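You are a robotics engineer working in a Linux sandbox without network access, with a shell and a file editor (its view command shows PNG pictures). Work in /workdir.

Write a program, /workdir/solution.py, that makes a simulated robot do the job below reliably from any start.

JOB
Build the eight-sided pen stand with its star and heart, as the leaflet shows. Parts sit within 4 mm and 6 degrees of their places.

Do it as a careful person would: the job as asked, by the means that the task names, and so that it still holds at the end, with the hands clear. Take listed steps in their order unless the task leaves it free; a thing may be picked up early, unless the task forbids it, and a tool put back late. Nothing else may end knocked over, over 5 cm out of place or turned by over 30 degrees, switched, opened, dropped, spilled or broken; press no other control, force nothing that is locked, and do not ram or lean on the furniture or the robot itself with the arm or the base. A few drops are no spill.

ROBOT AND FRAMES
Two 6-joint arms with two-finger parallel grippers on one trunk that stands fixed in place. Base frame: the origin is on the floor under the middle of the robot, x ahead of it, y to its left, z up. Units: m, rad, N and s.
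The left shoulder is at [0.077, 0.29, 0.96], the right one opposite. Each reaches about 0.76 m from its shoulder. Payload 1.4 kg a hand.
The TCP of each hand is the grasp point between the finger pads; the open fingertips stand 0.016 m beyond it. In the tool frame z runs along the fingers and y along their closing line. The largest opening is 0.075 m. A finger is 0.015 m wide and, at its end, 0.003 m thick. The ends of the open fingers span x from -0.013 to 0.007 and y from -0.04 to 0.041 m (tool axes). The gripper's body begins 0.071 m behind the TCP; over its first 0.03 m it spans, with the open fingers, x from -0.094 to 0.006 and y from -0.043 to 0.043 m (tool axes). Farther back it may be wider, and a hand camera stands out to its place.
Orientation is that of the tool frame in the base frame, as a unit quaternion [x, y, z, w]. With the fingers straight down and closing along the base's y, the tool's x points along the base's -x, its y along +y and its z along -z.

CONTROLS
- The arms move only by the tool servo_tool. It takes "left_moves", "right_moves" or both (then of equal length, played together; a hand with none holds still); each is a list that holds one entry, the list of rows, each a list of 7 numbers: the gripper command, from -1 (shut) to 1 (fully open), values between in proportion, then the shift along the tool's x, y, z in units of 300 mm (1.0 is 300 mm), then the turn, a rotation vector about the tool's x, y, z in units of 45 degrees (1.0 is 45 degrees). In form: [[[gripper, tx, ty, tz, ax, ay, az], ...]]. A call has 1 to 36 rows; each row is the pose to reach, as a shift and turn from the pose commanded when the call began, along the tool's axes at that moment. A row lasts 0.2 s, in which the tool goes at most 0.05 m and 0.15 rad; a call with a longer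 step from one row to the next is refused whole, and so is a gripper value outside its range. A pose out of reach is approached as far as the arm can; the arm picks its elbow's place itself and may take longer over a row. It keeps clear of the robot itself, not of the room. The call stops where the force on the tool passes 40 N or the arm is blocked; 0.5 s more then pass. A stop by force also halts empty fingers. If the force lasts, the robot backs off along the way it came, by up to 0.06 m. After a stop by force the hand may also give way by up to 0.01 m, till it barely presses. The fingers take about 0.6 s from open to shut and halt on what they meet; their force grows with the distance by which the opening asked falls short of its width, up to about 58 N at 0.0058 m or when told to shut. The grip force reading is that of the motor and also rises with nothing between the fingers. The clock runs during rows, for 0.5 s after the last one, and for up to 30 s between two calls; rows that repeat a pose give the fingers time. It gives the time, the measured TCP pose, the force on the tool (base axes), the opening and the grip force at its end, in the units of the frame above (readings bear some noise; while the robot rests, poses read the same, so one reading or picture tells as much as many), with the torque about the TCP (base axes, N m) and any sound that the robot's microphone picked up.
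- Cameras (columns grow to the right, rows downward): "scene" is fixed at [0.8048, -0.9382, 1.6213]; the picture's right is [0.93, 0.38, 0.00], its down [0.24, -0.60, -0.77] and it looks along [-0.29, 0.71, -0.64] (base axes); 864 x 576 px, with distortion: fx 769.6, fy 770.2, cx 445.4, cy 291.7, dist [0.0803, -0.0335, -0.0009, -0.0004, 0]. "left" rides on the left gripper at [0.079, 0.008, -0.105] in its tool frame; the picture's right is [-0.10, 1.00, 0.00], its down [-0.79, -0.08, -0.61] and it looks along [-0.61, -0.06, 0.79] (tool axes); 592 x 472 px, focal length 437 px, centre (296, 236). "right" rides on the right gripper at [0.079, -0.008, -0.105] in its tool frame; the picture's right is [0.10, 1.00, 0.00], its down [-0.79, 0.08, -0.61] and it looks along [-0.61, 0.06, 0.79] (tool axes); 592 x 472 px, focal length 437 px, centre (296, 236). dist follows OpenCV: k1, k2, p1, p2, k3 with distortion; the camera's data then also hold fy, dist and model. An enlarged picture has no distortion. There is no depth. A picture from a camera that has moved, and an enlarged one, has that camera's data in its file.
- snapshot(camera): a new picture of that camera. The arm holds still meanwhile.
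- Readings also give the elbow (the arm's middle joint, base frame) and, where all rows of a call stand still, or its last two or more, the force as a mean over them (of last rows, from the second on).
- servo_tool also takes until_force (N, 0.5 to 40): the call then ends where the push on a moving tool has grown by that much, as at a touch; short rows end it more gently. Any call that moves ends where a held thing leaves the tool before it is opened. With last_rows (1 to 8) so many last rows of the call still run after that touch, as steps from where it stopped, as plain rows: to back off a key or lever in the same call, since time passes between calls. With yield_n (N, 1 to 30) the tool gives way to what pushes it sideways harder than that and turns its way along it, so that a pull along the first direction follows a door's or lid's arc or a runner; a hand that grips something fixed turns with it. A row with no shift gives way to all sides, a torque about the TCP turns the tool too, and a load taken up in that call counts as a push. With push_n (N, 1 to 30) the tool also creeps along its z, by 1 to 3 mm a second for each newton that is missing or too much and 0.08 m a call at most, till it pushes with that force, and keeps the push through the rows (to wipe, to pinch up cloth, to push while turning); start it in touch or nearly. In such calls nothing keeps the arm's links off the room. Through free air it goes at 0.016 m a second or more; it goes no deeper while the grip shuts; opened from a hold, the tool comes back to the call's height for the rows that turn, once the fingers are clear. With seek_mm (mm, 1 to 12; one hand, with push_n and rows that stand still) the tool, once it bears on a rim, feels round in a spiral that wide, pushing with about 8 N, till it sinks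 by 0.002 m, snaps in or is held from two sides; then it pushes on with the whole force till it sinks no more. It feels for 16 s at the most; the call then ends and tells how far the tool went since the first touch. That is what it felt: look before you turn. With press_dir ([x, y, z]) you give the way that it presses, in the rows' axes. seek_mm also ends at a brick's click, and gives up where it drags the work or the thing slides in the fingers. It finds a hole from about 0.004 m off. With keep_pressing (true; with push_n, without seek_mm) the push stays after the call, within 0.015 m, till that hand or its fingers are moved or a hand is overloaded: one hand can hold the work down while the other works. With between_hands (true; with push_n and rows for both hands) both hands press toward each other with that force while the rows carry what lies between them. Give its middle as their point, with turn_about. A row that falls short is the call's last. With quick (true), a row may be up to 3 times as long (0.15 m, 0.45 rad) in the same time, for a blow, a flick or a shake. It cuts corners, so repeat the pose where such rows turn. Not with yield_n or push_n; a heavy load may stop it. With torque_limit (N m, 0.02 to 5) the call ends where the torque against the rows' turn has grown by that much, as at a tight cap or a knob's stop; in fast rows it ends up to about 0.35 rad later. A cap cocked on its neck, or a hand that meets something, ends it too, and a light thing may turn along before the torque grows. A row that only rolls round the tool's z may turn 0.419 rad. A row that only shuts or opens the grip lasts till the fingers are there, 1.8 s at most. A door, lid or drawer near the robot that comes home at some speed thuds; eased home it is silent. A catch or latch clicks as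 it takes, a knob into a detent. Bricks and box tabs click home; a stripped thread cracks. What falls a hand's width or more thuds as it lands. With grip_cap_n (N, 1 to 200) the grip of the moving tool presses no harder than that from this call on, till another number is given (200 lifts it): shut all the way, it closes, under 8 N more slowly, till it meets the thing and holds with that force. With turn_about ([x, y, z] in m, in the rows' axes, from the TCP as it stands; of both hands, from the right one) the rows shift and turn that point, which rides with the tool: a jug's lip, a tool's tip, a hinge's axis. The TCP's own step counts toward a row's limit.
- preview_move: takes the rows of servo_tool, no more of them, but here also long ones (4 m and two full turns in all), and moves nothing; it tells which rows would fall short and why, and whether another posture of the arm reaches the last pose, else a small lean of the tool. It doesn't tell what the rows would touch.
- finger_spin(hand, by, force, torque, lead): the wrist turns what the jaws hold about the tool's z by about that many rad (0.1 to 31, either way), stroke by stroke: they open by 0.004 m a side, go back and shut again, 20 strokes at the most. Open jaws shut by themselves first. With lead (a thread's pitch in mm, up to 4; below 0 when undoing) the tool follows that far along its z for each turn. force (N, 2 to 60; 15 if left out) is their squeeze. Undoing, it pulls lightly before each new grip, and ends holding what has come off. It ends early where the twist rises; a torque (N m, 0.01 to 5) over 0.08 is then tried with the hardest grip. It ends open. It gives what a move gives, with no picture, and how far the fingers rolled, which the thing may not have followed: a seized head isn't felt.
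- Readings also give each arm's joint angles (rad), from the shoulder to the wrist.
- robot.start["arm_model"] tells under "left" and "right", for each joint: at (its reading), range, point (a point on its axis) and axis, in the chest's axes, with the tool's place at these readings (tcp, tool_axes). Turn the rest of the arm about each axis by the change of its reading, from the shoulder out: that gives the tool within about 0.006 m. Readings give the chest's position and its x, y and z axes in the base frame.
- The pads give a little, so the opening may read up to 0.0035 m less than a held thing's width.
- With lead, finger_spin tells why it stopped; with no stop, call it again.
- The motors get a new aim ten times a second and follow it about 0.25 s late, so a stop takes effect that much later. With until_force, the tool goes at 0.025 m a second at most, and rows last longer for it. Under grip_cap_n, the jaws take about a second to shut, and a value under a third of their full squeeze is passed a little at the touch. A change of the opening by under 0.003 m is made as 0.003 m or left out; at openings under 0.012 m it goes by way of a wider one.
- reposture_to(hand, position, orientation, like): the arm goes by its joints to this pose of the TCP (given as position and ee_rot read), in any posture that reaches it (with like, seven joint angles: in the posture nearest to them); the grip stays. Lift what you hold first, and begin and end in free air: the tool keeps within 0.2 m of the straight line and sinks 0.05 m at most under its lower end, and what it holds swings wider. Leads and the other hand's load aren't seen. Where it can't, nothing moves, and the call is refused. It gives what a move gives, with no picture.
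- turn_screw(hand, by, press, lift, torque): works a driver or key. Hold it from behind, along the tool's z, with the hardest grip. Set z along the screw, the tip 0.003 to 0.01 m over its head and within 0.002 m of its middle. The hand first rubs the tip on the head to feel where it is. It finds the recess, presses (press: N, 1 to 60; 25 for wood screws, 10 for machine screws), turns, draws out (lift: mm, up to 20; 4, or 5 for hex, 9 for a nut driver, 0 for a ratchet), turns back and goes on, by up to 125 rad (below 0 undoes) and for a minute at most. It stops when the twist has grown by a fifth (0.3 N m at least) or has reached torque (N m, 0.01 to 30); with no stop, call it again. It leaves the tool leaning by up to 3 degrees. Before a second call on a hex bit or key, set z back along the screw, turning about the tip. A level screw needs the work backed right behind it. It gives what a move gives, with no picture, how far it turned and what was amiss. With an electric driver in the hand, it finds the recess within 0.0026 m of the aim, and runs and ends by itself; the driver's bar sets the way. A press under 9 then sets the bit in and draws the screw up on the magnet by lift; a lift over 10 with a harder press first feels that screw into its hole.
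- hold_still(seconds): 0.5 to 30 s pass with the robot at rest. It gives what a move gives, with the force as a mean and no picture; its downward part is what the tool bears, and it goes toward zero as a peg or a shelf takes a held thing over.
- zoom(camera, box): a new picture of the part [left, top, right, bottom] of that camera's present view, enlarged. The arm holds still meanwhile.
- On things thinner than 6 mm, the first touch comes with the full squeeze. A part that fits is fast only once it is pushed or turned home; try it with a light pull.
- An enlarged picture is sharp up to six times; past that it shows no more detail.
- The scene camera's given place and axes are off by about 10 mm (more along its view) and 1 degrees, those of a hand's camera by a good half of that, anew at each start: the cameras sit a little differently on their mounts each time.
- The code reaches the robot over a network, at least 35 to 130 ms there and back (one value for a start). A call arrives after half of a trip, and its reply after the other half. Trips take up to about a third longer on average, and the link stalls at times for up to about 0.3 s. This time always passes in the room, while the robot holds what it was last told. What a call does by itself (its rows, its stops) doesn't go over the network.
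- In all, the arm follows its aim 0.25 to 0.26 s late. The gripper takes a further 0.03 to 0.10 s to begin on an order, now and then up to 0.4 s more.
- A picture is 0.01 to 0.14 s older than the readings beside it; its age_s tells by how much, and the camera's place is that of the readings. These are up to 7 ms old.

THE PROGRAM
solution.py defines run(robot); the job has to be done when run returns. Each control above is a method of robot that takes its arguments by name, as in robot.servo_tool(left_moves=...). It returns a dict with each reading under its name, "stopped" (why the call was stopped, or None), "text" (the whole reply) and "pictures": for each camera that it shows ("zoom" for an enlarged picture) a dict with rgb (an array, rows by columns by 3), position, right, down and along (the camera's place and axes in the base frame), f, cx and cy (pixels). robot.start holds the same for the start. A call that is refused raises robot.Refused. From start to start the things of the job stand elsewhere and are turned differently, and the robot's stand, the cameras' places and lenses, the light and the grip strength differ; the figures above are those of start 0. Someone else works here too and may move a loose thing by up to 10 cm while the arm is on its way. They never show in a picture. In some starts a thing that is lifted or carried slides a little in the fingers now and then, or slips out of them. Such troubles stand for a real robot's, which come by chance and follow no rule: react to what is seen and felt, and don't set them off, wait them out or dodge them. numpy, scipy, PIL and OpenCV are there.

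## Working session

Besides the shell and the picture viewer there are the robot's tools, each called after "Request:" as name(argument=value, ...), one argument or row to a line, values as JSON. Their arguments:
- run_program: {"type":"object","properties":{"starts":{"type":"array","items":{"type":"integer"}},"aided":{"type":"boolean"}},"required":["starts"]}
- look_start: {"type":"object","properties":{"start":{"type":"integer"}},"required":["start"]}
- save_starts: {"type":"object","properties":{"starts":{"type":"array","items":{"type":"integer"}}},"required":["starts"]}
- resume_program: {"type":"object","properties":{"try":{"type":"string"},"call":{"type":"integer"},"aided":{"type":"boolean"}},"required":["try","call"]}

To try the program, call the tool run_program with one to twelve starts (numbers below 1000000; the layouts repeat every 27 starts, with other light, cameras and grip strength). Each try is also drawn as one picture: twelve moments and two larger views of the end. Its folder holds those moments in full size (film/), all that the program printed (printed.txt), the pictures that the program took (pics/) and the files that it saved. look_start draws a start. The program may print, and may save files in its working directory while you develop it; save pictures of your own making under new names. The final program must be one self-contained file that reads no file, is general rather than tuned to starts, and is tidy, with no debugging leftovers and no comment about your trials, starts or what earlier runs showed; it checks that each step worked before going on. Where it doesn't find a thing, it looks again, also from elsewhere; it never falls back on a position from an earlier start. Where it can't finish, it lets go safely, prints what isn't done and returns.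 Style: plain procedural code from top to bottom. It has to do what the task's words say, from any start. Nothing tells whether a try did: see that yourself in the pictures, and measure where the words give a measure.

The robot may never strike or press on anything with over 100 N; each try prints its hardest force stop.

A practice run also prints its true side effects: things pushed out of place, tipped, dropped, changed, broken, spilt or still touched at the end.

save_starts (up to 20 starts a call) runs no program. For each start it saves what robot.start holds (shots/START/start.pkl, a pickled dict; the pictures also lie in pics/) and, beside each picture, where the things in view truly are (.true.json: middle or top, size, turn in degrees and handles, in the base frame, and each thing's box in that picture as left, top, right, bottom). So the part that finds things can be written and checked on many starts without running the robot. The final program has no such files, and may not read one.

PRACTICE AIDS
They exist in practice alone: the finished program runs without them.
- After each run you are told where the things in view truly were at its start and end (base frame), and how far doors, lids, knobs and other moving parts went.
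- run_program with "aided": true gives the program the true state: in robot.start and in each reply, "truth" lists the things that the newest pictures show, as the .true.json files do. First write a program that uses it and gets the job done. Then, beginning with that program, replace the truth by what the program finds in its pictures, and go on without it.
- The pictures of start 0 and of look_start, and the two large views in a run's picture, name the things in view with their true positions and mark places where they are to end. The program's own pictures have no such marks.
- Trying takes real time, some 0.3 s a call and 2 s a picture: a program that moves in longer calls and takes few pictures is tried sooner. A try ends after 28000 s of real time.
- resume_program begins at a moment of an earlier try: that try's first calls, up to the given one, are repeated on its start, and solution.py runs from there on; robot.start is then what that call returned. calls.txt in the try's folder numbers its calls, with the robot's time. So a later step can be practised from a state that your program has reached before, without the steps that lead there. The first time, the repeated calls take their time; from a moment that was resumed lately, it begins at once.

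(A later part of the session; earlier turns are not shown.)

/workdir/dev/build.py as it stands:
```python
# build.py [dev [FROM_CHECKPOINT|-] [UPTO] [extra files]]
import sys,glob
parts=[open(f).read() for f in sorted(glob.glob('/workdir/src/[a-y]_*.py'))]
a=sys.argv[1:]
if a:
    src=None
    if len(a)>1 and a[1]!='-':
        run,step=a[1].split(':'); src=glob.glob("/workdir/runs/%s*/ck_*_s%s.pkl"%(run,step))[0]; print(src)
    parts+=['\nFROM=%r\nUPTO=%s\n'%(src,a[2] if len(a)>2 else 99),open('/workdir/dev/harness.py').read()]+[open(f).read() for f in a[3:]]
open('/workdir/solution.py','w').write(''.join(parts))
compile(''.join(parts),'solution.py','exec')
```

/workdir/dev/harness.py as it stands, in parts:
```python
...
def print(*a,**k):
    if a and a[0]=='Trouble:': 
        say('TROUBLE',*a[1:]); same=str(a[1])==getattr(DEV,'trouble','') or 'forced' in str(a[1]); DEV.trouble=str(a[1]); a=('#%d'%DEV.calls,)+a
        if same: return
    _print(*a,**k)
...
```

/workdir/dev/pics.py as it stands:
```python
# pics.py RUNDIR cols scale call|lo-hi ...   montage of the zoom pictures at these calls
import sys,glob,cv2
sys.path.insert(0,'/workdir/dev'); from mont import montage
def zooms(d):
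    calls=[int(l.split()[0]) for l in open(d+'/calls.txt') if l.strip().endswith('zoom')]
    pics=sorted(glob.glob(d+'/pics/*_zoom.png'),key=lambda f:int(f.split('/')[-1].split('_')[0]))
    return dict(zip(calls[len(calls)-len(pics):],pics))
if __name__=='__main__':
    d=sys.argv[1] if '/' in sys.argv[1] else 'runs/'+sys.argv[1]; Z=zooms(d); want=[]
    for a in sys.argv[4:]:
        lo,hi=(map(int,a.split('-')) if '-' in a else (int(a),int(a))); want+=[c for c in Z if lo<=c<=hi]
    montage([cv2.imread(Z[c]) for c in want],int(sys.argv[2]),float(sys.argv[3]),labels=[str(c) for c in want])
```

```bash
cd /workdir && cat dev/harness.py; echo ------; cat dev/replay.py; echo ------; cat dev/dry.py | head -80
```

```text
# ======== dev harness
import pickle, time, sys, traceback
np.set_printoptions(precision=1,suppress=True,linewidth=200)
DEV=SimpleNamespace(calls=0,n=0,t0=time.time(),truth=[],views=[],out=open('log.txt','w'),pics=False,last_truth='')
def say(*a):
    print('#%d'%DEV.calls,*a,file=DEV.out,flush=True)
def shout(*a): say(*a); print('#%d'%DEV.calls,*a)
_call=call
def call(control,**a):
    r=_call(control,**a); DEV.calls+=1; DEV.last=r
    if r.get('truth'):
        t=r['truth']; t=t.get('things',t) if isinstance(t,dict) else t
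        DEV.truth=t
    if r.get('stopped'): shout('STOP',r['stopped'][:150])
    elif 'out of reach' in r.get('text',''): shout('OUT OF REACH')
    for line in r.get('text','').split('\n'):
        if 'sound' in line or 'hear' in line.split(':')[0]: say('SOUND',line[:150])
    return r
def pstr(F): return '(%.1f %.1f %.1f | %.1f %.1f %.1f)'%(*(F[:3,3]*1000),*(rotvec(F)/DEG))
def overlay(view,things,others=[],reach=2):
    im=np.clip(view['rgb'][...,::-1]*170,0,255).astype(np.uint8)
    if not things: return im
    o=outline_of(view,things,others)
    if len(o[0])==0: return im
    f,w=find_edges(view,o,reach)
    for u,ww in zip(project(view,o[0]),w):
        cv2.circle(im,tuple((u*16).astype(int)),14,(0,255,0) if ww>0.1 else (255,0,0),-1,cv2.LINE_AA,4)
    return im
def show(tag,view,things=[],others=[]):
    DEV.n+=1; cv2.imwrite('v%04d_%d_%s.jpg'%(DEV.calls,DEV.n,tag),overlay(view,things,others))
def checkpoint(tag):
    d={k:v for k,v in vars(job).items() if k not in('robot','reading')}
    pickle.dump(d,open('ck_%d_%s.pkl'%(DEV.calls,tag),'wb'))
def restore(robot,path):
    vars(job).update(pickle.load(open(path,'rb'))); job.robot=robot; job.reading=robot.start; vars(job).setdefault('holds',{}); vars(job).setdefault('misses',[])
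    DEV.calls=int(path.split('ck_')[-1].split('_')[0])
    if 'left_position' not in job.reading: call('hold_still',seconds=0.5)
def force(hand): return np.array(job.reading[hand+'_ft_force'])
def around(name,before=None,after=None):
    f=globals()[name]
    def g(*a,**k):
        b=before(*a,**k) if before else None
        try: r=f(*a,**k)
        except Stuck:
            if after: after('STUCK',b,*a,**k)
            raise
        if after: after(r,b,*a,**k)
        return r
    globals()[name]=g
_look=look
def look(*a,**k):
    v=_look(*a,**k); v['n']=DEV.calls; v['name']=a[0]; DEV.views=DEV.views[-3:]+[v]; return v
_fit=fit
def fit(*a,**k):
    r=_fit(*a,**k); DEV.shares=getattr(DEV,'shares',[])[-3:]+[r[1]]; return r
_best_fit=best_fit; DEV.dump=[]
NAMES=dict(plain='plain stave',green='green stave',star='card star',heart='card heart',liner='card liner',rim='eight-sided rim')
def true_error(kind,F):
    base=[t for t in DEV.truth if t['name']=='pen stand base']; same=[t for t in DEV.truth if t['name']==NAMES[kind]]
    if not base or not same: return None
    B=pose(base[0]['centre'])@turn(z=base[0]['yaw']*DEG)@shift(0.026,0,-base[0]['size'][2]/2)
    mid=carry(F,(0,0,np.ptp(points_of([(kind,np.eye(4))],1)[:,2])/2))
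    return min((carry(job.poses['base']@inv(B),t['centre']) for t in same),key=lambda p:np.linalg.norm(p-mid)),mid
def best_fit(*a,**k):
    keep=DEV.shares[-2:]; first=_fit(a[0],a[1],a[2],reaches_for(2.5*a[3]),a[4],a[5]); r=_best_fit(*a,**k); DEV.shares=keep+[r[1]]
    kind,F=a[1][0]; e=true_error(kind,r[0]@F); DEV.err=(F[:3,:3].T@(e[1]-e[0])/MM) if e else None
    DEV.dump.append(dict(n=DEV.calls,step=DEV.step,views=[(v['n'],v['name'],v['camera'].copy()) for v in a[0]],args=a[1:],true=e and e[0],result=r))
    if r[1]!=first[1]: say('    restart %.2f -> %.2f'%(first[1],r[1]),pstr(inv(first[0]@F)@r[0]@F))
    return r
def _ml(r,b,hand,doubt,**k):
    r={True:'',False:'HIDDEN'}.get(r,r)
    a=job.arms[hand]; T=tool(hand)
    say('  measure',r or '',np.array(DEV.shares[-3:])*100,'change',pstr(inv(T@b[0])@load_pose(hand)),'err',DEV.err,'at',pstr(inv(target(hand,getattr(DEV,'seat',np.eye(4))))@load_pose(hand)))
    if DEV.pics or r:
        for v in DEV.views[-2:]: show('m',v,[(job.kinds[a.load],load_pose(hand))]+things_of(['base']),things_of(standing('base')))
around('measure_load',lambda hand,doubt,**k:(job.arms[hand].hold.copy(),job.poses['base'].copy()),_ml)
def _me(r,b,hand,name,frame,doubt,*a):
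    if name==job.arms[hand].load and job.arms[hand].grip==-1: return
    say('  confirm',name,np.array(DEV.shares[-3:])*100,pstr(inv(frame)@r) if isinstance(r,np.ndarray) else r,'err',DEV.err)
    if not isinstance(r,np.ndarray) or DEV.shares[-1]<0.5:
        for v in DEV.views[-2:]: show('c',v,[(job.kinds[name],r if isinstance(r,np.ndarray) else frame)],things_of(standing(name)))
around('measure',None,_me)
def _rf(r,b,name,*a):
    say('  refit',name,r,'%.2f'%DEV.shares[-1],pstr(inv(b)@job.poses[name]))
    if not r or DEV.shares[-1]<0.6: show('refit',DEV.views[-1],things_of(group_of(name)),things_of(standing(*group_of(name))))
around('refit',lambda name,*a:job.poses[name].copy(),_rf)
around('find',None,lambda r,b,name,*a:say('  find',name,r))
around('pinch',None,lambda r,b,hand,name,grasp,*a:say('  pinch',name,r or '','tilt %.0f off %.0f'%(np.arccos(-grasp[2,2])/DEG,wrap(heading_of(grasp)-bearing(hand,grasp[:3,3]))/DEG),'width',opening(hand),pstr(inv(grasp)@tool(hand))))
around('insert',lambda m,o:setattr(DEV,'seat',m))
around('lower_onto',lambda m,o:setattr(DEV,'seat',m))
around('offset_from',None,lambda r,b,hand,seat:say('    offset',r,'F',force(hand)))
around('set_aside',lambda n,p:say('ASIDE',n))
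around('slide_base',lambda c,p:say('SLIDE',c[0],len(p)),lambda r,b,c,p:say('  slid',pstr(inv(p[-1])@job.poses['base'])))
around('sight',None,lambda r,b,*a:say('  sight',r,'%.2f'%DEV.shares[-1]))
around('stave_outside',None,lambda r,b,*a:say('  outside',r))
def _ff(r,b,name):
    F=job.poses[name]; same=[t for t in DEV.truth if t['name']==NAMES[job.kinds[name]]]; mid=carry(F,(0,0,middle_of(job.kinds[name])))
    t=min(same,key=lambda t:np.linalg.norm(t['centre']-mid)) if same else None
    say('  fallen',name,r,mid*1000,F[:3,2]*100,'up %.2f'%F[2,1],t and (t['centre'],t['yaw'],t['tilt']))
    if r:
        for v in DEV.views[-3:]: show('f',v,things_of([name]),things_of(standing(name)))
around('find_fallen',None,_ff)
around('take_by_edges',None,lambda r,b,hand,name,grasp,hold,wide:say('  edges',hand,r or '','tilt %.0f'%(np.arccos(-grasp[2,2])/DEG),'width',opening(hand),pstr(inv(hold))))
around('lay_down',None,lambda r,b,hand:say('  laid',hand,r or ''))
around('pass_over',None,lambda r,b,name,R,L:say('  passed',r or '',opening('left'),joints_for('right',R),joints_for('left',L)))
around('regroup',lambda:say('REGROUP'))
_print=print
def print(*a,**k):
    if a and a[0]=='Trouble:': 
        say('TROUBLE',*a[1:]); same=str(a[1])==getattr(DEV,'trouble','') or 'forced' in str(a[1]); DEV.trouble=str(a[1]); a=('#%d'%DEV.calls,)+a
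        if same: return
    _print(*a,**k)
DEV.log=[]
def _sd(r,b,hand,c,**o):
    a=job.arms[hand]; DEV.log.append(dict(n=DEV.calls,hand=hand,by=[f.name for f in traceback.extract_stack()][-7:-2],aim=a.aim.copy(),sag=a.sag.copy(),sent=a.sent.copy(),q=joints(hand),q0=b,path=np.array(c),F=force(hand),load=a.load))
around('send',lambda hand,c,**o:joints(hand),_sd)
def tell_truth():
    T=DEV.truth
    base=[t for t in T if t['name']=='pen stand base']
    if not base: return
    B=pose(base[0]['centre'])@turn(z=base[0]['yaw']*DEG)@shift(0.026,0,-base[0]['size'][2]/2)
    out=[]
    for t in T:
        p=carry(inv(B),t['centre'])*1000
        if t is not base[0] and np.hypot(*p[:2])<90: out.append('%s r%.0f a%.0f z%.0f t%d'%(t['name'].split()[0][:2]+t['name'].split()[-1][:2],np.hypot(*p[:2]),np.arctan2(p[1],p[0])/DEG,(t['foot_top_z'][0]-TABLE)*1000,t['tilt']))
    DEV.last_truth=', '.join(out); say('TRUTH',DEV.last_truth)
def verdict():
    if not DEV.truth: return ''
    bad=[]; items=[x for x in DEV.last_truth.split(", ") if x]
    for it in items:
        n,r,a,z,t=it.split(); r,a,z,t=(float(x[1:]) for x in (r,a,z,t)); p=r*np.array([np.cos(a*DEG),np.sin(a*DEG)])
        want,zz={'cali':((0,0),30),'eiri':((0,0),117),'cast':((-78,24),14),'cahe':((-78,-24),14)}.get(n,(None,14))
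        if want is None: b=round((a-45*(n=='grst'))/90)*90+45*(n=='grst'); want=31.5*np.array([np.cos(b*DEG),np.sin(b*DEG)])
        if np.linalg.norm(p-want)>2.5 or abs(z-zz)>1 or t>2: bad.append(it)
    return '%d parts; off: %s'%(len(items),bad)
def run(robot):
    first=0
    if FROM: restore(robot,FROM); first=int(FROM.split('_')[-1][1:-4])
    else: begin(robot)
    for number in range(first,min(UPTO,len(STEPS))):
        aim,step,arguments=STEPS[number]
        DEV.step=number; checkpoint('s%d'%number); say('=====',number,aim,'%.0fs'%(time.time()-DEV.t0))
        try:
            if not attempt(step,arguments): shout('GAVE UP',aim); break
        except Exception: shout('CRASH',traceback.format_exc()[-300:]); break
        if DEV.truth: tell_truth()
    else: checkpoint('s%d'%(number+1))
    attempt(finish,()); look('scene',points_of(things_of(group_of('base'))),0.03) if 'base' in job.poses else 0; tell_truth()
    shout('FINAL',verdict())
    pickle.dump(DEV.dump,open('dump.pkl','wb')); pickle.dump(DEV.log,open('log.pkl','wb')); shout('end %.0fs'%(time.time()-DEV.t0))
------
exec(open('dev/lib.py').read())
from pics import zooms
import re
def load_ck(d,step):
    vars(job).update(pickle.load(open(glob.glob(f'{d}/ck_*_s{step}.pkl')[0],'rb')))
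def load_view(d,n,camera):
    f=zooms(d)[n]; p=json.load(open(f[:-3]+'json')); p['rgb']=cv2.imread(f)[...,::-1]
    v=make_view(p,job.lenses[camera]['white'])
    if camera=='scene': v['camera']=job.scene_camera.copy()
    return v
def pstr(F): return '(%.1f %.1f %.1f | %.1f %.1f %.1f)'%(*(F[:3,3]*1000),*(rotvec(F)/DEG))
------
# dry run of the planning on saved layouts, with ideal arms and no vision
exec(open('dev/lib.py').read())
class Fake:
    class Refused(Exception): pass
NOTE=[]; CNT=[0,0]
def setq(hand,q):
    T=forward(hand,q); job.reading[hand+'_position']=T[:3,3]; job.reading[hand+'_ee_rot']=Rotation.from_matrix(T[:3,:3]).as_quat()
def send(hand,commands,**o):
    a=job.arms[hand]; CNT[0]+=1+len(commands)//37; CNT[1]+=len(commands)
    prev=a.sent
    for q in commands:
        f,t=gap_between(forward(hand,prev),forward(hand,q))
        if f>.05 or t>.15: NOTE.append('LONG %.3f %.2f'%(f,t))
        if q[2]<0.27 or (q<JOINT_LOW).any() or (q>JOINT_HIGH).any(): 
            import traceback; m='LIMIT(%s %s)'%([f.name for f in traceback.extract_stack()][-4:-2],np.flatnonzero((q<JOINT_LOW)|(q>JOINT_HIGH)))
            if m not in NOTE: NOTE.append(m)
        prev=q
    a.sent=commands[-1]; setq(hand,a.sent)
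LAG=LAG*0
def grip(hand,width,force=200,rows=4):
    CNT[0]+=1
    job.reading[hand+'_width']=width if width else W[0]; job.arms[hand].grip=2*width/FULL_OPENING-1; return opening(hand)
W=[0]; _pinch=pinch
def pinch(hand,name,grasp,wide,width,force):
    W[0]=width; NOTE.append('%s:%d/%d'%(name.replace('stave ','s')[:4],round(np.arccos(-grasp[2,2])/DEG),round(wrap(heading_of(grasp)-bearing(hand,grasp[:3,3]))/DEG))+('e' if width==0.019 else '')); _pinch(hand,name,grasp,wide,width,force)
def refit(*a,**k): return True
def measure(hand,name,frame,*a): return frame
def stave_outside(r): return False
_sa=set_aside
def set_aside(name,path): NOTE.append('ASIDE'); _sa(name,path)
_sb=slide_base
PATHS=[]
def slide_base(c,path): PATHS.append(path); _sb(c,path)
ims=[]
for s in map(int,sys.argv[1:]) if sys.argv[1:] else range(20):
    t0=time.time(); NOTE.clear(); PATHS.clear(); CNT[:]=[0,0]
    tr=truth_of(s); TT=true_things(tr); T=dict(TT); H=T['holder']
    st=pickle.load(open(f'shots/{s}/start.pkl','rb')); pic=st['pictures']['scene']
    r=Fake(); r.start=st; begin(r)
    v=make_view(pic,white_of(pic['rgb'])); aim_camera(v,TT,[],0.05); aim_camera(v,TT,[],0.01); job.room=map_table(v,TT)
    names=['holder','star','heart']+STAVES
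    for n,(k,F) in zip(names,full_holder(H)):
        job.poses[n]=F; job.kinds[n]=k if k!='stave' else min((t for t in TT if t[0] in('plain','green')),key=lambda t:np.linalg.norm(t[1][:3,3]-F[:3,3]))[0]
    job.stands_in={n:'holder' for n in names[1:]}
    for n in('liner','base','rim'): job.kinds[n]=n; job.poses[n]=T[n]
    choose_work_place(); park('right'); park('left'); rimpos=None
    try:
        for aim,step,args in STEPS[1:]:
            if args[:1]==('rim',): rimpos=job.poses['rim']
            if args[:1]==('liner',): linpos=job.poses['liner']
            step(*args); NOTE.append('|')
    except Stuck as e: NOTE.append('STUCK '+str(e))
    print(s,'y%.0f'%(job.across*1000),' '.join(NOTE).replace(' | ','|'),CNT,'%.0fs'%(time.time()-t0),flush=True)
    X,Y=np.meshgrid(np.arange(-120,640,2),np.arange(260,-300,-2)); P=carry(H,np.stack([X,Y,0*X],-1)*MM)
    U=project(v,P).astype(np.float32); im=cv2.remap(pic['rgb'][...,::-1],U[...,0],U[...,1],cv2.INTER_LINEAR).copy()
    px=lambda p:((carry(inv(H),p)[...,:2]/MM-(-120,260))/(2,-2)).astype(np.int32)
    for i,path in enumerate(PATHS):
        for F in path[::3]+path[-1:]: cv2.polylines(im,[px(carry(F,np.c_[box(-104,52,-52,52),[0]*4]*MM))],True,[(255,0,0),(0,150,0),(0,0,255),(0,0,0)][i%4],1)
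    if rimpos is not None: cv2.circle(im,tuple(px(rimpos[:3,3])),21,(200,0,200),2); cv2.circle(im,tuple(px(linpos[:3,3])),14,(0,200,255),2)
    ims.append(im)
montage(ims,5,1,labels=sys.argv[1:] or [str(i) for i in range(20)])
```

```bash
cd /workdir && ls runs/070_start344/film; ls runs/070_start344/pics | tail -30; tail -90 runs/070_start344/calls.txt | tr '\n' ';'; cat dev/lib.py dev/pics.py dev/mont.py
```

```text
00_0s.png
01_35s.png
02_71s.png
03_105s.png
04_138s.png
05_202s.png
06_254s.png
07_358s.png
08_443s.png
09_560s.png
10_788s.png
11_864s.png
486_zoom.json
486_zoom.png
487_zoom.json
487_zoom.png
488_zoom.json
488_zoom.png
494_zoom.json
494_zoom.png
495_zoom.json
495_zoom.png
496_zoom.json
496_zoom.png
503_zoom.json
503_zoom.png
504_zoom.json
504_zoom.png
505_zoom.json
505_zoom.png
511_zoom.json
511_zoom.png
512_zoom.json
512_zoom.png
513_zoom.json
513_zoom.png
520_zoom.json
520_zoom.png
521_zoom.json
521_zoom.png
522_zoom.json
522_zoom.png
389 651.6 s servo_tool;390 656.6 s servo_tool;391 656.6 s zoom;392 658.7 s servo_tool;393 660.3 s servo_tool;394 662.4 s servo_tool;395 667.5 s servo_tool;396 668.9 s servo_tool;397 668.9 s zoom;398 669.1 s zoom;399 670.7 s servo_tool;400 672.0 s servo_tool;401 672.1 s zoom;402 672.2 s zoom;403 673.9 s servo_tool;404 675.2 s servo_tool;405 676.4 s servo_tool;406 680.4 s servo_tool;407 680.4 s zoom;408 680.6 s zoom;409 682.2 s servo_tool;410 684.8 s servo_tool;411 684.8 s zoom;412 685.0 s zoom;413 688.4 s servo_tool;414 690.1 s servo_tool;415 690.1 s zoom;416 690.4 s zoom;417 690.6 s zoom;418 692.5 s servo_tool;419 700.8 s servo_tool;420 703.4 s servo_tool;421 710.1 s servo_tool;422 711.7 s servo_tool;423 711.8 s zoom;424 711.9 s zoom;425 712.2 s zoom;426 714.0 s servo_tool;427 722.4 s servo_tool;428 725.0 s servo_tool;429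 731.7 s servo_tool;430 733.3 s servo_tool;431 733.3 s zoom;432 733.5 s zoom;433 733.8 s zoom;434 735.8 s servo_tool;435 744.1 s servo_tool;436 746.7 s servo_tool;437 753.5 s servo_tool;438 755.2 s servo_tool;439 755.3 s zoom;440 755.5 s zoom;441 755.8 s zoom;442 757.6 s servo_tool;443 765.9 s servo_tool;444 768.5 s servo_tool;445 775.2 s servo_tool;446 776.8 s servo_tool;447 776.8 s zoom;448 777.0 s zoom;449 777.3 s zoom;450 779.2 s servo_tool;451 787.5 s servo_tool;452 790.1 s servo_tool;453 796.9 s servo_tool;454 798.5 s servo_tool;455 798.5 s zoom;456 798.7 s zoom;457 799.0 s zoom;458 800.9 s servo_tool;459 809.2 s servo_tool;460 811.8 s servo_tool;461 818.5 s servo_tool;462 820.1 s servo_tool;463 820.1 s zoom;464 820.4 s zoom;465 820.7 s zoom;466 822.5 s servo_tool;467 830.8 s servo_tool;468 833.6 s servo_tool;469 840.3 s servo_tool;470 841.9 s servo_tool;471 842.0 s zoom;472 842.1 s zoom;473 842.4 s zoom;474 844.2 s servo_tool;475 852.6 s servo_tool;476 855.1 s servo_tool;477 861.9 s servo_tool;478 863.6 s servo_tool;import sys,pickle,json,glob,time
sys.path.insert(0,'/workdir/dev')
for _f in sorted(glob.glob('/workdir/src/[a-y]_*.py')): exec(compile(open(_f).read(),_f,'exec'))
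from mont import montage
np.set_printoptions(precision=4,suppress=True,linewidth=200)
def overlay(view,things,others=[],s=1,reach=2):
    im=np.clip(view['rgb'][...,::-1]*170,0,255).astype(np.uint8)
    im=cv2.resize(im,None,fx=s,fy=s,interpolation=cv2.INTER_CUBIC)
    o=outline_of(view,things,others)
    if len(o[0])==0: return im
    f,w=find_edges(view,o,reach)
    for u,ww in zip(project(view,o[0]),w):
        cv2.circle(im,tuple((((u+0.5)*s-0.5)*16).astype(int)),16,(0,255,0) if ww>0.1 else (255,0,0),-1,cv2.LINE_AA,4)
    return im
PAL=np.array([(160,160,160),(30,30,30),(200,0,200),(180,130,255),(0,0,255),(30,90,170),(170,220,240),(0,255,255),(0,180,0)],np.uint8)
def classim(view): return PAL[view['classes']]
def truth_of(s): return json.load(open(glob.glob(f'/workdir/shots/{s}/pics/*scene.true.json')[0]))['things']
def true_things(tr):
    out=[]
    for t in tr:
        k={'pen stand base':'base','card liner':'liner','eight-sided rim':'rim','card star':'star','card heart':'heart','plain stave':'plain','green stave':'green','stave holder':'holder'}.get(t['name'])
        if not k: continue
        F=pose(t['centre'])@turn(z=t['yaw']*DEG)@turn(x=-t['tilt']*DEG)@shift(0.026 if k=='base' else 0,0,-t['size'][2]/2)
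        out.append((k,F))
    return out
# pics.py RUNDIR cols scale call|lo-hi ...   montage of the zoom pictures at these calls
import sys,glob,cv2
sys.path.insert(0,'/workdir/dev'); from mont import montage
def zooms(d):
    calls=[int(l.split()[0]) for l in open(d+'/calls.txt') if l.strip().endswith('zoom')]
    pics=sorted(glob.glob(d+'/pics/*_zoom.png'),key=lambda f:int(f.split('/')[-1].split('_')[0]))
    return dict(zip(calls[len(calls)-len(pics):],pics))
if __name__=='__main__':
    d=sys.argv[1] if '/' in sys.argv[1] else 'runs/'+sys.argv[1]; Z=zooms(d); want=[]
    for a in sys.argv[4:]:
        lo,hi=(map(int,a.split('-')) if '-' in a else (int(a),int(a))); want+=[c for c in Z if lo<=c<=hi]
    montage([cv2.imread(Z[c]) for c in want],int(sys.argv[2]),float(sys.argv[3]),labels=[str(c) for c in want])
import sys,glob,cv2,numpy as np
def montage(ims,cols,scale=1.0,out='/workdir/tmp/m.png',labels=None):
    H=int(max(i.shape[0] for i in ims)*scale); W=int(max(i.shape[1] for i in ims)*scale)
    rows=(len(ims)+cols-1)//cols
    M=np.zeros((rows*H,cols*W,3),np.uint8)
    for k,i in enumerate(ims):
        s=min(H/i.shape[0],W/i.shape[1])
        i=cv2.resize(i,None,fx=s,fy=s,interpolation=cv2.INTER_AREA)[:H,:W].copy()
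        if labels: cv2.putText(i,labels[k],(4,16),0,0.5,(0,0,0),3); cv2.putText(i,labels[k],(4,16),0,0.5,(0,255,255),1)
        M[k//cols*H:k//cols*H+i.shape[0],k%cols*W:k%cols*W+i.shape[1]]=i
    cv2.imwrite(out,M)
if __name__=='__main__':
    fs=sys.argv[3:]
    montage([cv2.imread(f) for f in fs],int(sys.argv[1]),float(sys.argv[2]),labels=[f.split('/')[-1][:-4] for f in fs])
```

View /workdir/runs/070_start344/film/10_788s.png

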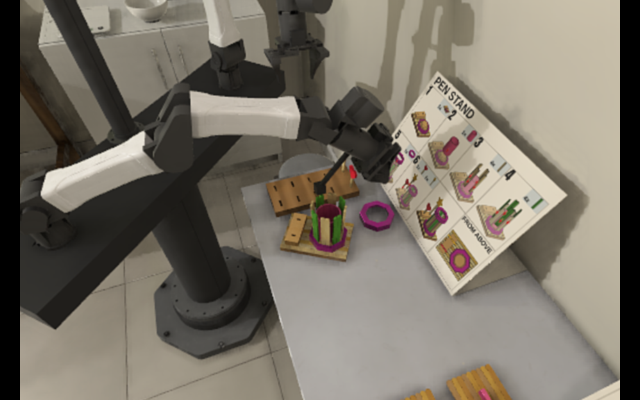

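```bash
cd /workdir && python3 dev/build.py dev - 99 && cp solution.py tmp/dev_v5.py && cp final_v5.py solution.py && cat > tmp/probe.py <<'E'
import numpy as np
def run(robot):
    s=robot.start
    print(s['text'][:1500])
    r=robot.zoom(camera='scene',box=[330,130,690,370])
    r=robot.snapshot(camera='right')
    r=robot.snapshot(camera='left')
E
cp tmp/probe.py solution.py
```

```text
(no output)
```

Request:
resume_program(
  try="070_start344",
  call=420,
)

```text
start 344: the program ran to its end; ended at 704 s after 3 calls; force stops 0; side effects: none; picture: runs/071_start344/film.png
truly, at the start (base frame, m): pen stand base middle [0.641, -0.149, 0.76], turned 122.0 degrees; card liner middle [0.78, -0.065, 0.776], turned -35.0 degrees; eight-sided rim middle [0.537, 0.017, 0.749], turned -92.0 degrees; card star middle [0.464, 0.203, 0.814], turned -46.0 degrees; card heart middle [0.505, 0.159, 0.784], turned -46.0 degrees; plain stave middle [0.331, 0.07, 0.803], turned -46.0 degrees; green stave middle [0.364, 0.102, 0.803], turned -46.0 degrees; plain stave middle [0.402, 0.063, 0.803], turned -46.0 degrees; green stave middle [0.369, 0.031, 0.803], turned -46.0 degrees; plain stave middle [0.435, 0.095, 0.803], turned -46.0 degrees; green stave middle [0.397, 0.134, 0.803], turned -46.0 degrees; plain stave middle [0.43, 0.166, 0.803], turned -46.0 degrees; green stave middle [0.468, 0.127, 0.803], turned -46.0 degrees; stave holder middle [0.414, 0.113, 0.75], turned -46.0 degrees
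truly, at the end (base frame, m): pen stand base middle [0.491, -0.016, 0.76], turned 13.0 degrees; card liner middle [0.516, -0.011, 0.806], turned -144.0 degrees; eight-sided rim middle [0.597, 0.102, 0.749], turned -92.0 degrees; card star middle [0.465, 0.205, 0.814], turned -46.0 degrees; card heart middle [0.504, 0.16, 0.784], turned -46.0 degrees; plain stave middle [0.549, -0.003, 0.811], turned -77.0 degrees; green stave middle [0.534, 0.018, 0.811], turned -32.0 degrees; plain stave middle [0.524, -0.044, 0.811], turned -167.0 degrees; green stave middle [0.544, -0.029, 0.811], turned -122.0 degrees; plain stave middle [0.509, 0.022, 0.811], turned -167.0 degrees; green stave middle [0.498, -0.039, 0.811], turned -32.0 degrees; plain stave middle [0.483, -0.018, 0.811], turned -77.0 degrees; green stave middle [0.488, 0.007, 0.811], turned -122.0 degrees; pen stand leaflet middle [0.734, 0.182, 0.873], turned -45.0 degrees; stave holder middle [0.413, 0.113, 0.75], turned -46.0 degrees
clock: 703.4
left_position: [0.3279, 0.2164, 1.0027]
left_ee_rot: [0.438, 0.889, -0.066, 0.114]
left_ft_force: [0.4, -0.4, 0.9]
left_torque: [-0.04, -0.01, 0.04]
left_width: 0.0747
left_grasp_force: 0.0
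left_joint angles: [0.291, -0.017, 0.0, 1.735, 1.218, 1.405, -0.606]
left_elbow: [0.075, 0.296, 1.2241]
right_position: [0.5778, 0.1368, 0.9306]
right_ee_rot: [-0.326, 0.831, 0.162, 0.421]
right_ft_force: [-7.7, -6.1, -1.2]
right_torque: [0.11, -0.05, 0.0]
right_width: 0.034
right_grasp_force: 0.1
right_joint angles: [0.693, 1.154, 0.0, 0.49, 0.562, 1.532, -0.033]
right_elbow: [0.261, -0.1329, 1.0669]
right joints allow a turn about the tool's z of: [2.094, -1.92]
chest position: [0.0, -0.0, 0.96]
chest axes: [[1.0, 0.0, 0.0], [0.0, 1.0, 0.0], [0.0, 0.0, 1.0]]
stops so far: 1
```

```bash
cd /workdir && cp final_v5.py solution.py; ls runs/071_start344/pics | tail; python3 dev/mont.py 2 0.8 $(ls runs/071_start344/pics/*.png | tail -3) runs/071_start344/film/$(ls runs/071_start344/film | tail -1)
```

```text
468_zoom.json
468_zoom.png
469_right.json
469_right.png
470_left.json
470_left.png
```

View /workdir/tmp/m.png

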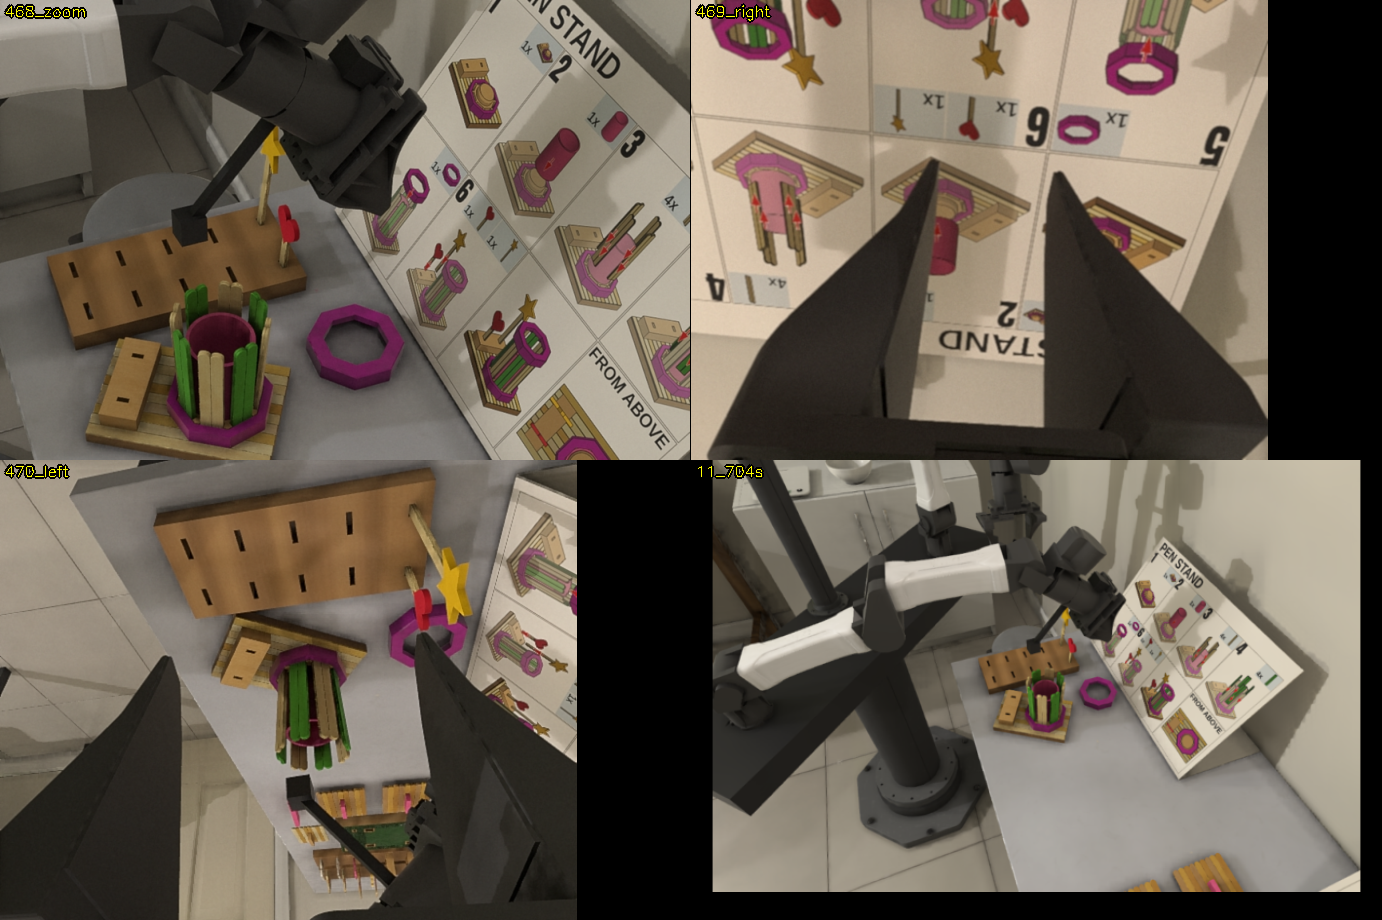

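```bash
cd /workdir && cp tmp/probe.py solution.py
```

```text
(no output)
```

Request:
resume_program(
  try="070_start344",
  call=419,
)

```text
start 344: the program ran to its end; ended at 701 s after 3 calls; force stops 0; side effects: none; picture: runs/072_start344/film.png
truly, at the start (base frame, m): pen stand base middle [0.641, -0.149, 0.76], turned 122.0 degrees; card liner middle [0.78, -0.065, 0.776], turned -35.0 degrees; eight-sided rim middle [0.537, 0.017, 0.749], turned -92.0 degrees; card star middle [0.464, 0.203, 0.814], turned -46.0 degrees; card heart middle [0.505, 0.159, 0.784], turned -46.0 degrees; plain stave middle [0.331, 0.07, 0.803], turned -46.0 degrees; green stave middle [0.364, 0.102, 0.803], turned -46.0 degrees; plain stave middle [0.402, 0.063, 0.803], turned -46.0 degrees; green stave middle [0.369, 0.031, 0.803], turned -46.0 degrees; plain stave middle [0.435, 0.095, 0.803], turned -46.0 degrees; green stave middle [0.397, 0.134, 0.803], turned -46.0 degrees; plain stave middle [0.43, 0.166, 0.803], turned -46.0 degrees; green stave middle [0.468, 0.127, 0.803], turned -46.0 degrees; stave holder middle [0.414, 0.113, 0.75], turned -46.0 degrees
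truly, at the end (base frame, m): pen stand base middle [0.491, -0.016, 0.76], turned 13.0 degrees; card liner middle [0.516, -0.011, 0.806], turned -144.0 degrees; eight-sided rim middle [0.597, 0.102, 0.749], turned -92.0 degrees; card star middle [0.465, 0.205, 0.814], turned -46.0 degrees; card heart middle [0.504, 0.16, 0.784], turned -46.0 degrees; plain stave middle [0.549, -0.003, 0.811], turned -77.0 degrees; green stave middle [0.534, 0.018, 0.811], turned -32.0 degrees; plain stave middle [0.524, -0.044, 0.811], turned -167.0 degrees; green stave middle [0.544, -0.029, 0.811], turned -122.0 degrees; plain stave middle [0.509, 0.022, 0.811], turned -167.0 degrees; green stave middle [0.498, -0.039, 0.811], turned -32.0 degrees; plain stave middle [0.483, -0.018, 0.811], turned -77.0 degrees; green stave middle [0.488, 0.007, 0.811], turned -122.0 degrees; pen stand leaflet middle [0.734, 0.182, 0.873], turned -45.0 degrees; stave holder middle [0.413, 0.113, 0.75], turned -46.0 degrees
clock: 700.8
left_position: [0.3279, 0.2164, 1.0027]
left_ee_rot: [0.438, 0.889, -0.065, 0.113]
left_ft_force: [0.3, -0.4, 0.8]
left_torque: [-0.04, -0.01, 0.04]
left_width: 0.0747
left_grasp_force: 0.0
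left_joint angles: [0.291, -0.017, 0.0, 1.735, 1.218, 1.405, -0.606]
left_elbow: [0.075, 0.295, 1.2241]
right_position: [0.5773, 0.137, 0.8786]
right_ee_rot: [-0.327, 0.833, 0.161, 0.416]
right_ft_force: [-3.3, -2.4, -0.1]
right_torque: [0.05, 0.0, -0.01]
right_width: 0.034
right_grasp_force: 0.1
right_joint angles: [0.695, 1.14, 0.0, 0.719, 0.358, 1.532, -0.033]
right_elbow: [0.26, -0.1339, 1.0699]
right joints allow a turn about the tool's z of: [2.094, -1.92]
chest position: [0.0, -0.0, 0.96]
chest axes: [[1.0, 0.0, 0.0], [0.0, 1.0, 0.0], [0.0, 0.0, 1.0]]
stops so far: 1
stopped in row 36 (right hand): the arm was blocked (hand on something outside); the commanded pose is now the measured one
```

```bash
cd /workdir && cp final_v5.py solution.py; d=$(ls -d runs/072*); python3 dev/mont.py 2 0.8 $(ls $d/pics/*.png | tail -3) $d/film/$(ls $d/film | tail -1)
```

```text
(no output)
```

View /workdir/tmp/m.png

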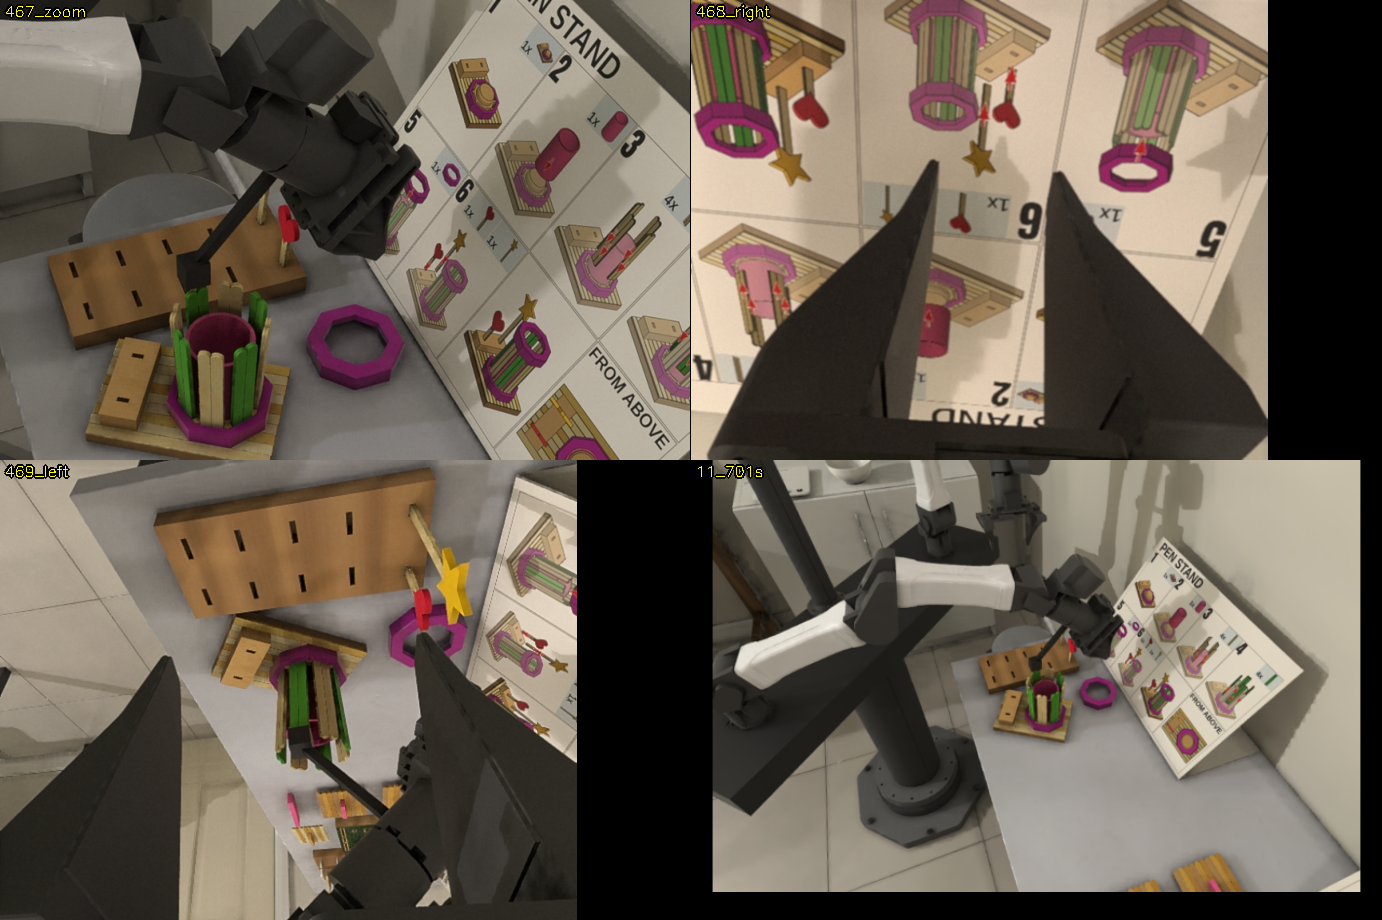

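```bash
cd /workdir && cp tmp/dev_v5.py solution.py
```

```text
(no output)
```

Request:
run_program(
  starts=[344,346],
  aided=true,
)

```text
start 344: the program ran to its end; ended at 1019 s after 422 calls; force stops 0; side effects: ps liner is still touched; picture: runs/073_start344/film.png
truly, at the start (base frame, m): pen stand base middle [0.641, -0.149, 0.76], turned 122.0 degrees; card liner middle [0.78, -0.065, 0.776], turned -35.0 degrees; eight-sided rim middle [0.537, 0.017, 0.749], turned -92.0 degrees; card star middle [0.464, 0.203, 0.814], turned -46.0 degrees; card heart middle [0.505, 0.159, 0.784], turned -46.0 degrees; plain stave middle [0.331, 0.07, 0.803], turned -46.0 degrees; green stave middle [0.364, 0.102, 0.803], turned -46.0 degrees; plain stave middle [0.402, 0.063, 0.803], turned -46.0 degrees; green stave middle [0.369, 0.031, 0.803], turned -46.0 degrees; plain stave middle [0.435, 0.095, 0.803], turned -46.0 degrees; green stave middle [0.397, 0.134, 0.803], turned -46.0 degrees; plain stave middle [0.43, 0.166, 0.803], turned -46.0 degrees; green stave middle [0.468, 0.127, 0.803], turned -46.0 degrees; stave holder middle [0.414, 0.113, 0.75], turned -46.0 degrees
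truly, at the end (base frame, m): pen stand base middle [0.53, -0.012, 0.76], turned 145.0 degrees; card liner middle [0.314, -0.387, 0.982], turned -11.0 degrees; eight-sided rim middle [0.59, 0.098, 0.749], turned -90.0 degrees; card star middle [0.464, 0.203, 0.814], turned -46.0 degrees; card heart middle [0.505, 0.159, 0.784], turned -46.0 degrees; plain stave middle [0.331, 0.07, 0.803], turned -46.0 degrees; green stave middle [0.364, 0.102, 0.803], turned -46.0 degrees; plain stave middle [0.402, 0.063, 0.803], turned -46.0 degrees; green stave middle [0.369, 0.031, 0.803], turned -46.0 degrees; plain stave middle [0.435, 0.095, 0.803], turned -46.0 degrees; green stave middle [0.397, 0.134, 0.803], turned -46.0 degrees; plain stave middle [0.43, 0.166, 0.803], turned -46.0 degrees; green stave middle [0.468, 0.127, 0.803], turned -46.0 degrees; stave holder middle [0.414, 0.113, 0.75], turned -46.0 degrees; pen stand leaflet middle [0.734, 0.182, 0.873], turned -45.0 degrees
#126 STOP stopped in row 6 (right hand): the arm was blocked (hand on something outside); the commanded pose is now the measured one
#126 Trouble: the right arm was stopped: stopped in row 6 (right hand): the arm was blocked (hand on something outside); the commanded pose is now the measured one
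#166 Trouble: the liner does not go down on its seat
#295 STOP stopped in row 6 (right hand): the arm was blocked (hand on something outside); the commanded pose is now the measured one
#295 Trouble: the right arm was stopped: stopped in row 6 (right hand): the arm was blocked (hand on something outside); the commanded pose is now the measured one
#327 STOP stopped in row 6 (right hand): the arm was blocked (hand on something outside); the commanded pose is now the measured one
#371 Trouble: the liner does not go down on its seat
#419 GAVE UP put on the liner
#421 Trouble: there is no place in reach for the liner
#422 FINAL 0 parts; off: []
#422 end 976s

start 346: the program ran to its end; ended at 1745 s after 1345 calls; force stops 0; side effects: none; picture: runs/073_start346/film.png
truly, at the start (base frame, m): pen stand base middle [0.627, -0.002, 0.76], turned -148.0 degrees; card liner middle [0.7, -0.203, 0.776], turned 149.0 degrees; eight-sided rim middle [0.492, -0.115, 0.749], turned 84.0 degrees; card star middle [0.501, 0.127, 0.814], turned -43.0 degrees; card heart middle [0.544, 0.085, 0.784], turned -43.0 degrees; plain stave middle [0.374, -0.013, 0.803], turned -43.0 degrees; green stave middle [0.406, 0.021, 0.803], turned -43.0 degrees; plain stave middle [0.445, -0.016, 0.803], turned -43.0 degrees; green stave middle [0.414, -0.05, 0.803], turned -43.0 degrees; plain stave middle [0.477, 0.017, 0.803], turned -43.0 degrees; green stave middle [0.437, 0.054, 0.803], turned -43.0 degrees; plain stave middle [0.469, 0.088, 0.803], turned -43.0 degrees; green stave middle [0.508, 0.051, 0.803], turned -43.0 degrees; stave holder middle [0.455, 0.034, 0.75], turned -43.0 degrees; pen stand leaflet middle [0.732, 0.182, 0.873], turned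 -45.0 degrees
truly, at the end (base frame, m): pen stand base middle [0.543, -0.086, 0.76], turned 59.0 degrees; card liner middle [0.556, -0.064, 0.806], turned 94.0 degrees; eight-sided rim middle [0.606, -0.233, 0.749], turned 47.0 degrees; card star middle [0.502, 0.128, 0.814], turned -43.0 degrees; card heart middle [0.544, 0.085, 0.784], turned -43.0 degrees; plain stave middle [0.294, 0.057, 0.797], turned -103.0 degrees; green stave middle [0.406, 0.021, 0.803], turned -43.0 degrees; plain stave middle [0.585, -0.081, 0.811], turned -121.0 degrees; green stave middle [0.414, -0.049, 0.803], turned -43.0 degrees; plain stave middle [0.468, -0.016, 0.762], turned -115.0 degrees; green stave middle [0.437, 0.055, 0.803], turned -43.0 degrees; plain stave middle [0.469, 0.088, 0.803], turned -43.0 degrees; green stave middle [0.508, 0.051, 0.803], turned -43.0 degrees; stave holder middle [0.455, 0.034, 0.75], turned -43.0 degrees
#68 STOP stopped in row 8 (right hand): the held thing left the tool; the commanded pose is now the measured one
#68 Trouble: the right arm was stopped: stopped in row 8 (right hand): the held thing left the tool; the commanded pose is now the measured one
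#79 STOP stopped in row 23 (right hand): the arm was blocked; the commanded pose is now the measured one
#79 Trouble: the right arm was stopped: stopped in row 23 (right hand): the arm was blocked; the commanded pose is now the measured one
#94 Trouble: the right hand missed the base part
#391 Trouble: the plain part does not go into its hole
#544 Trouble: the right hand missed the plain part
#730 Trouble: the plain part does not go into its hole
#1336 GAVE UP set stave 3
#1345 FINAL 2 parts; off: ['plst r33 a-90 z14 t3']
#1345 end 2593s
```

```bash
cd /workdir && cp final_v5.py solution.py
```

```text
(no output)
```

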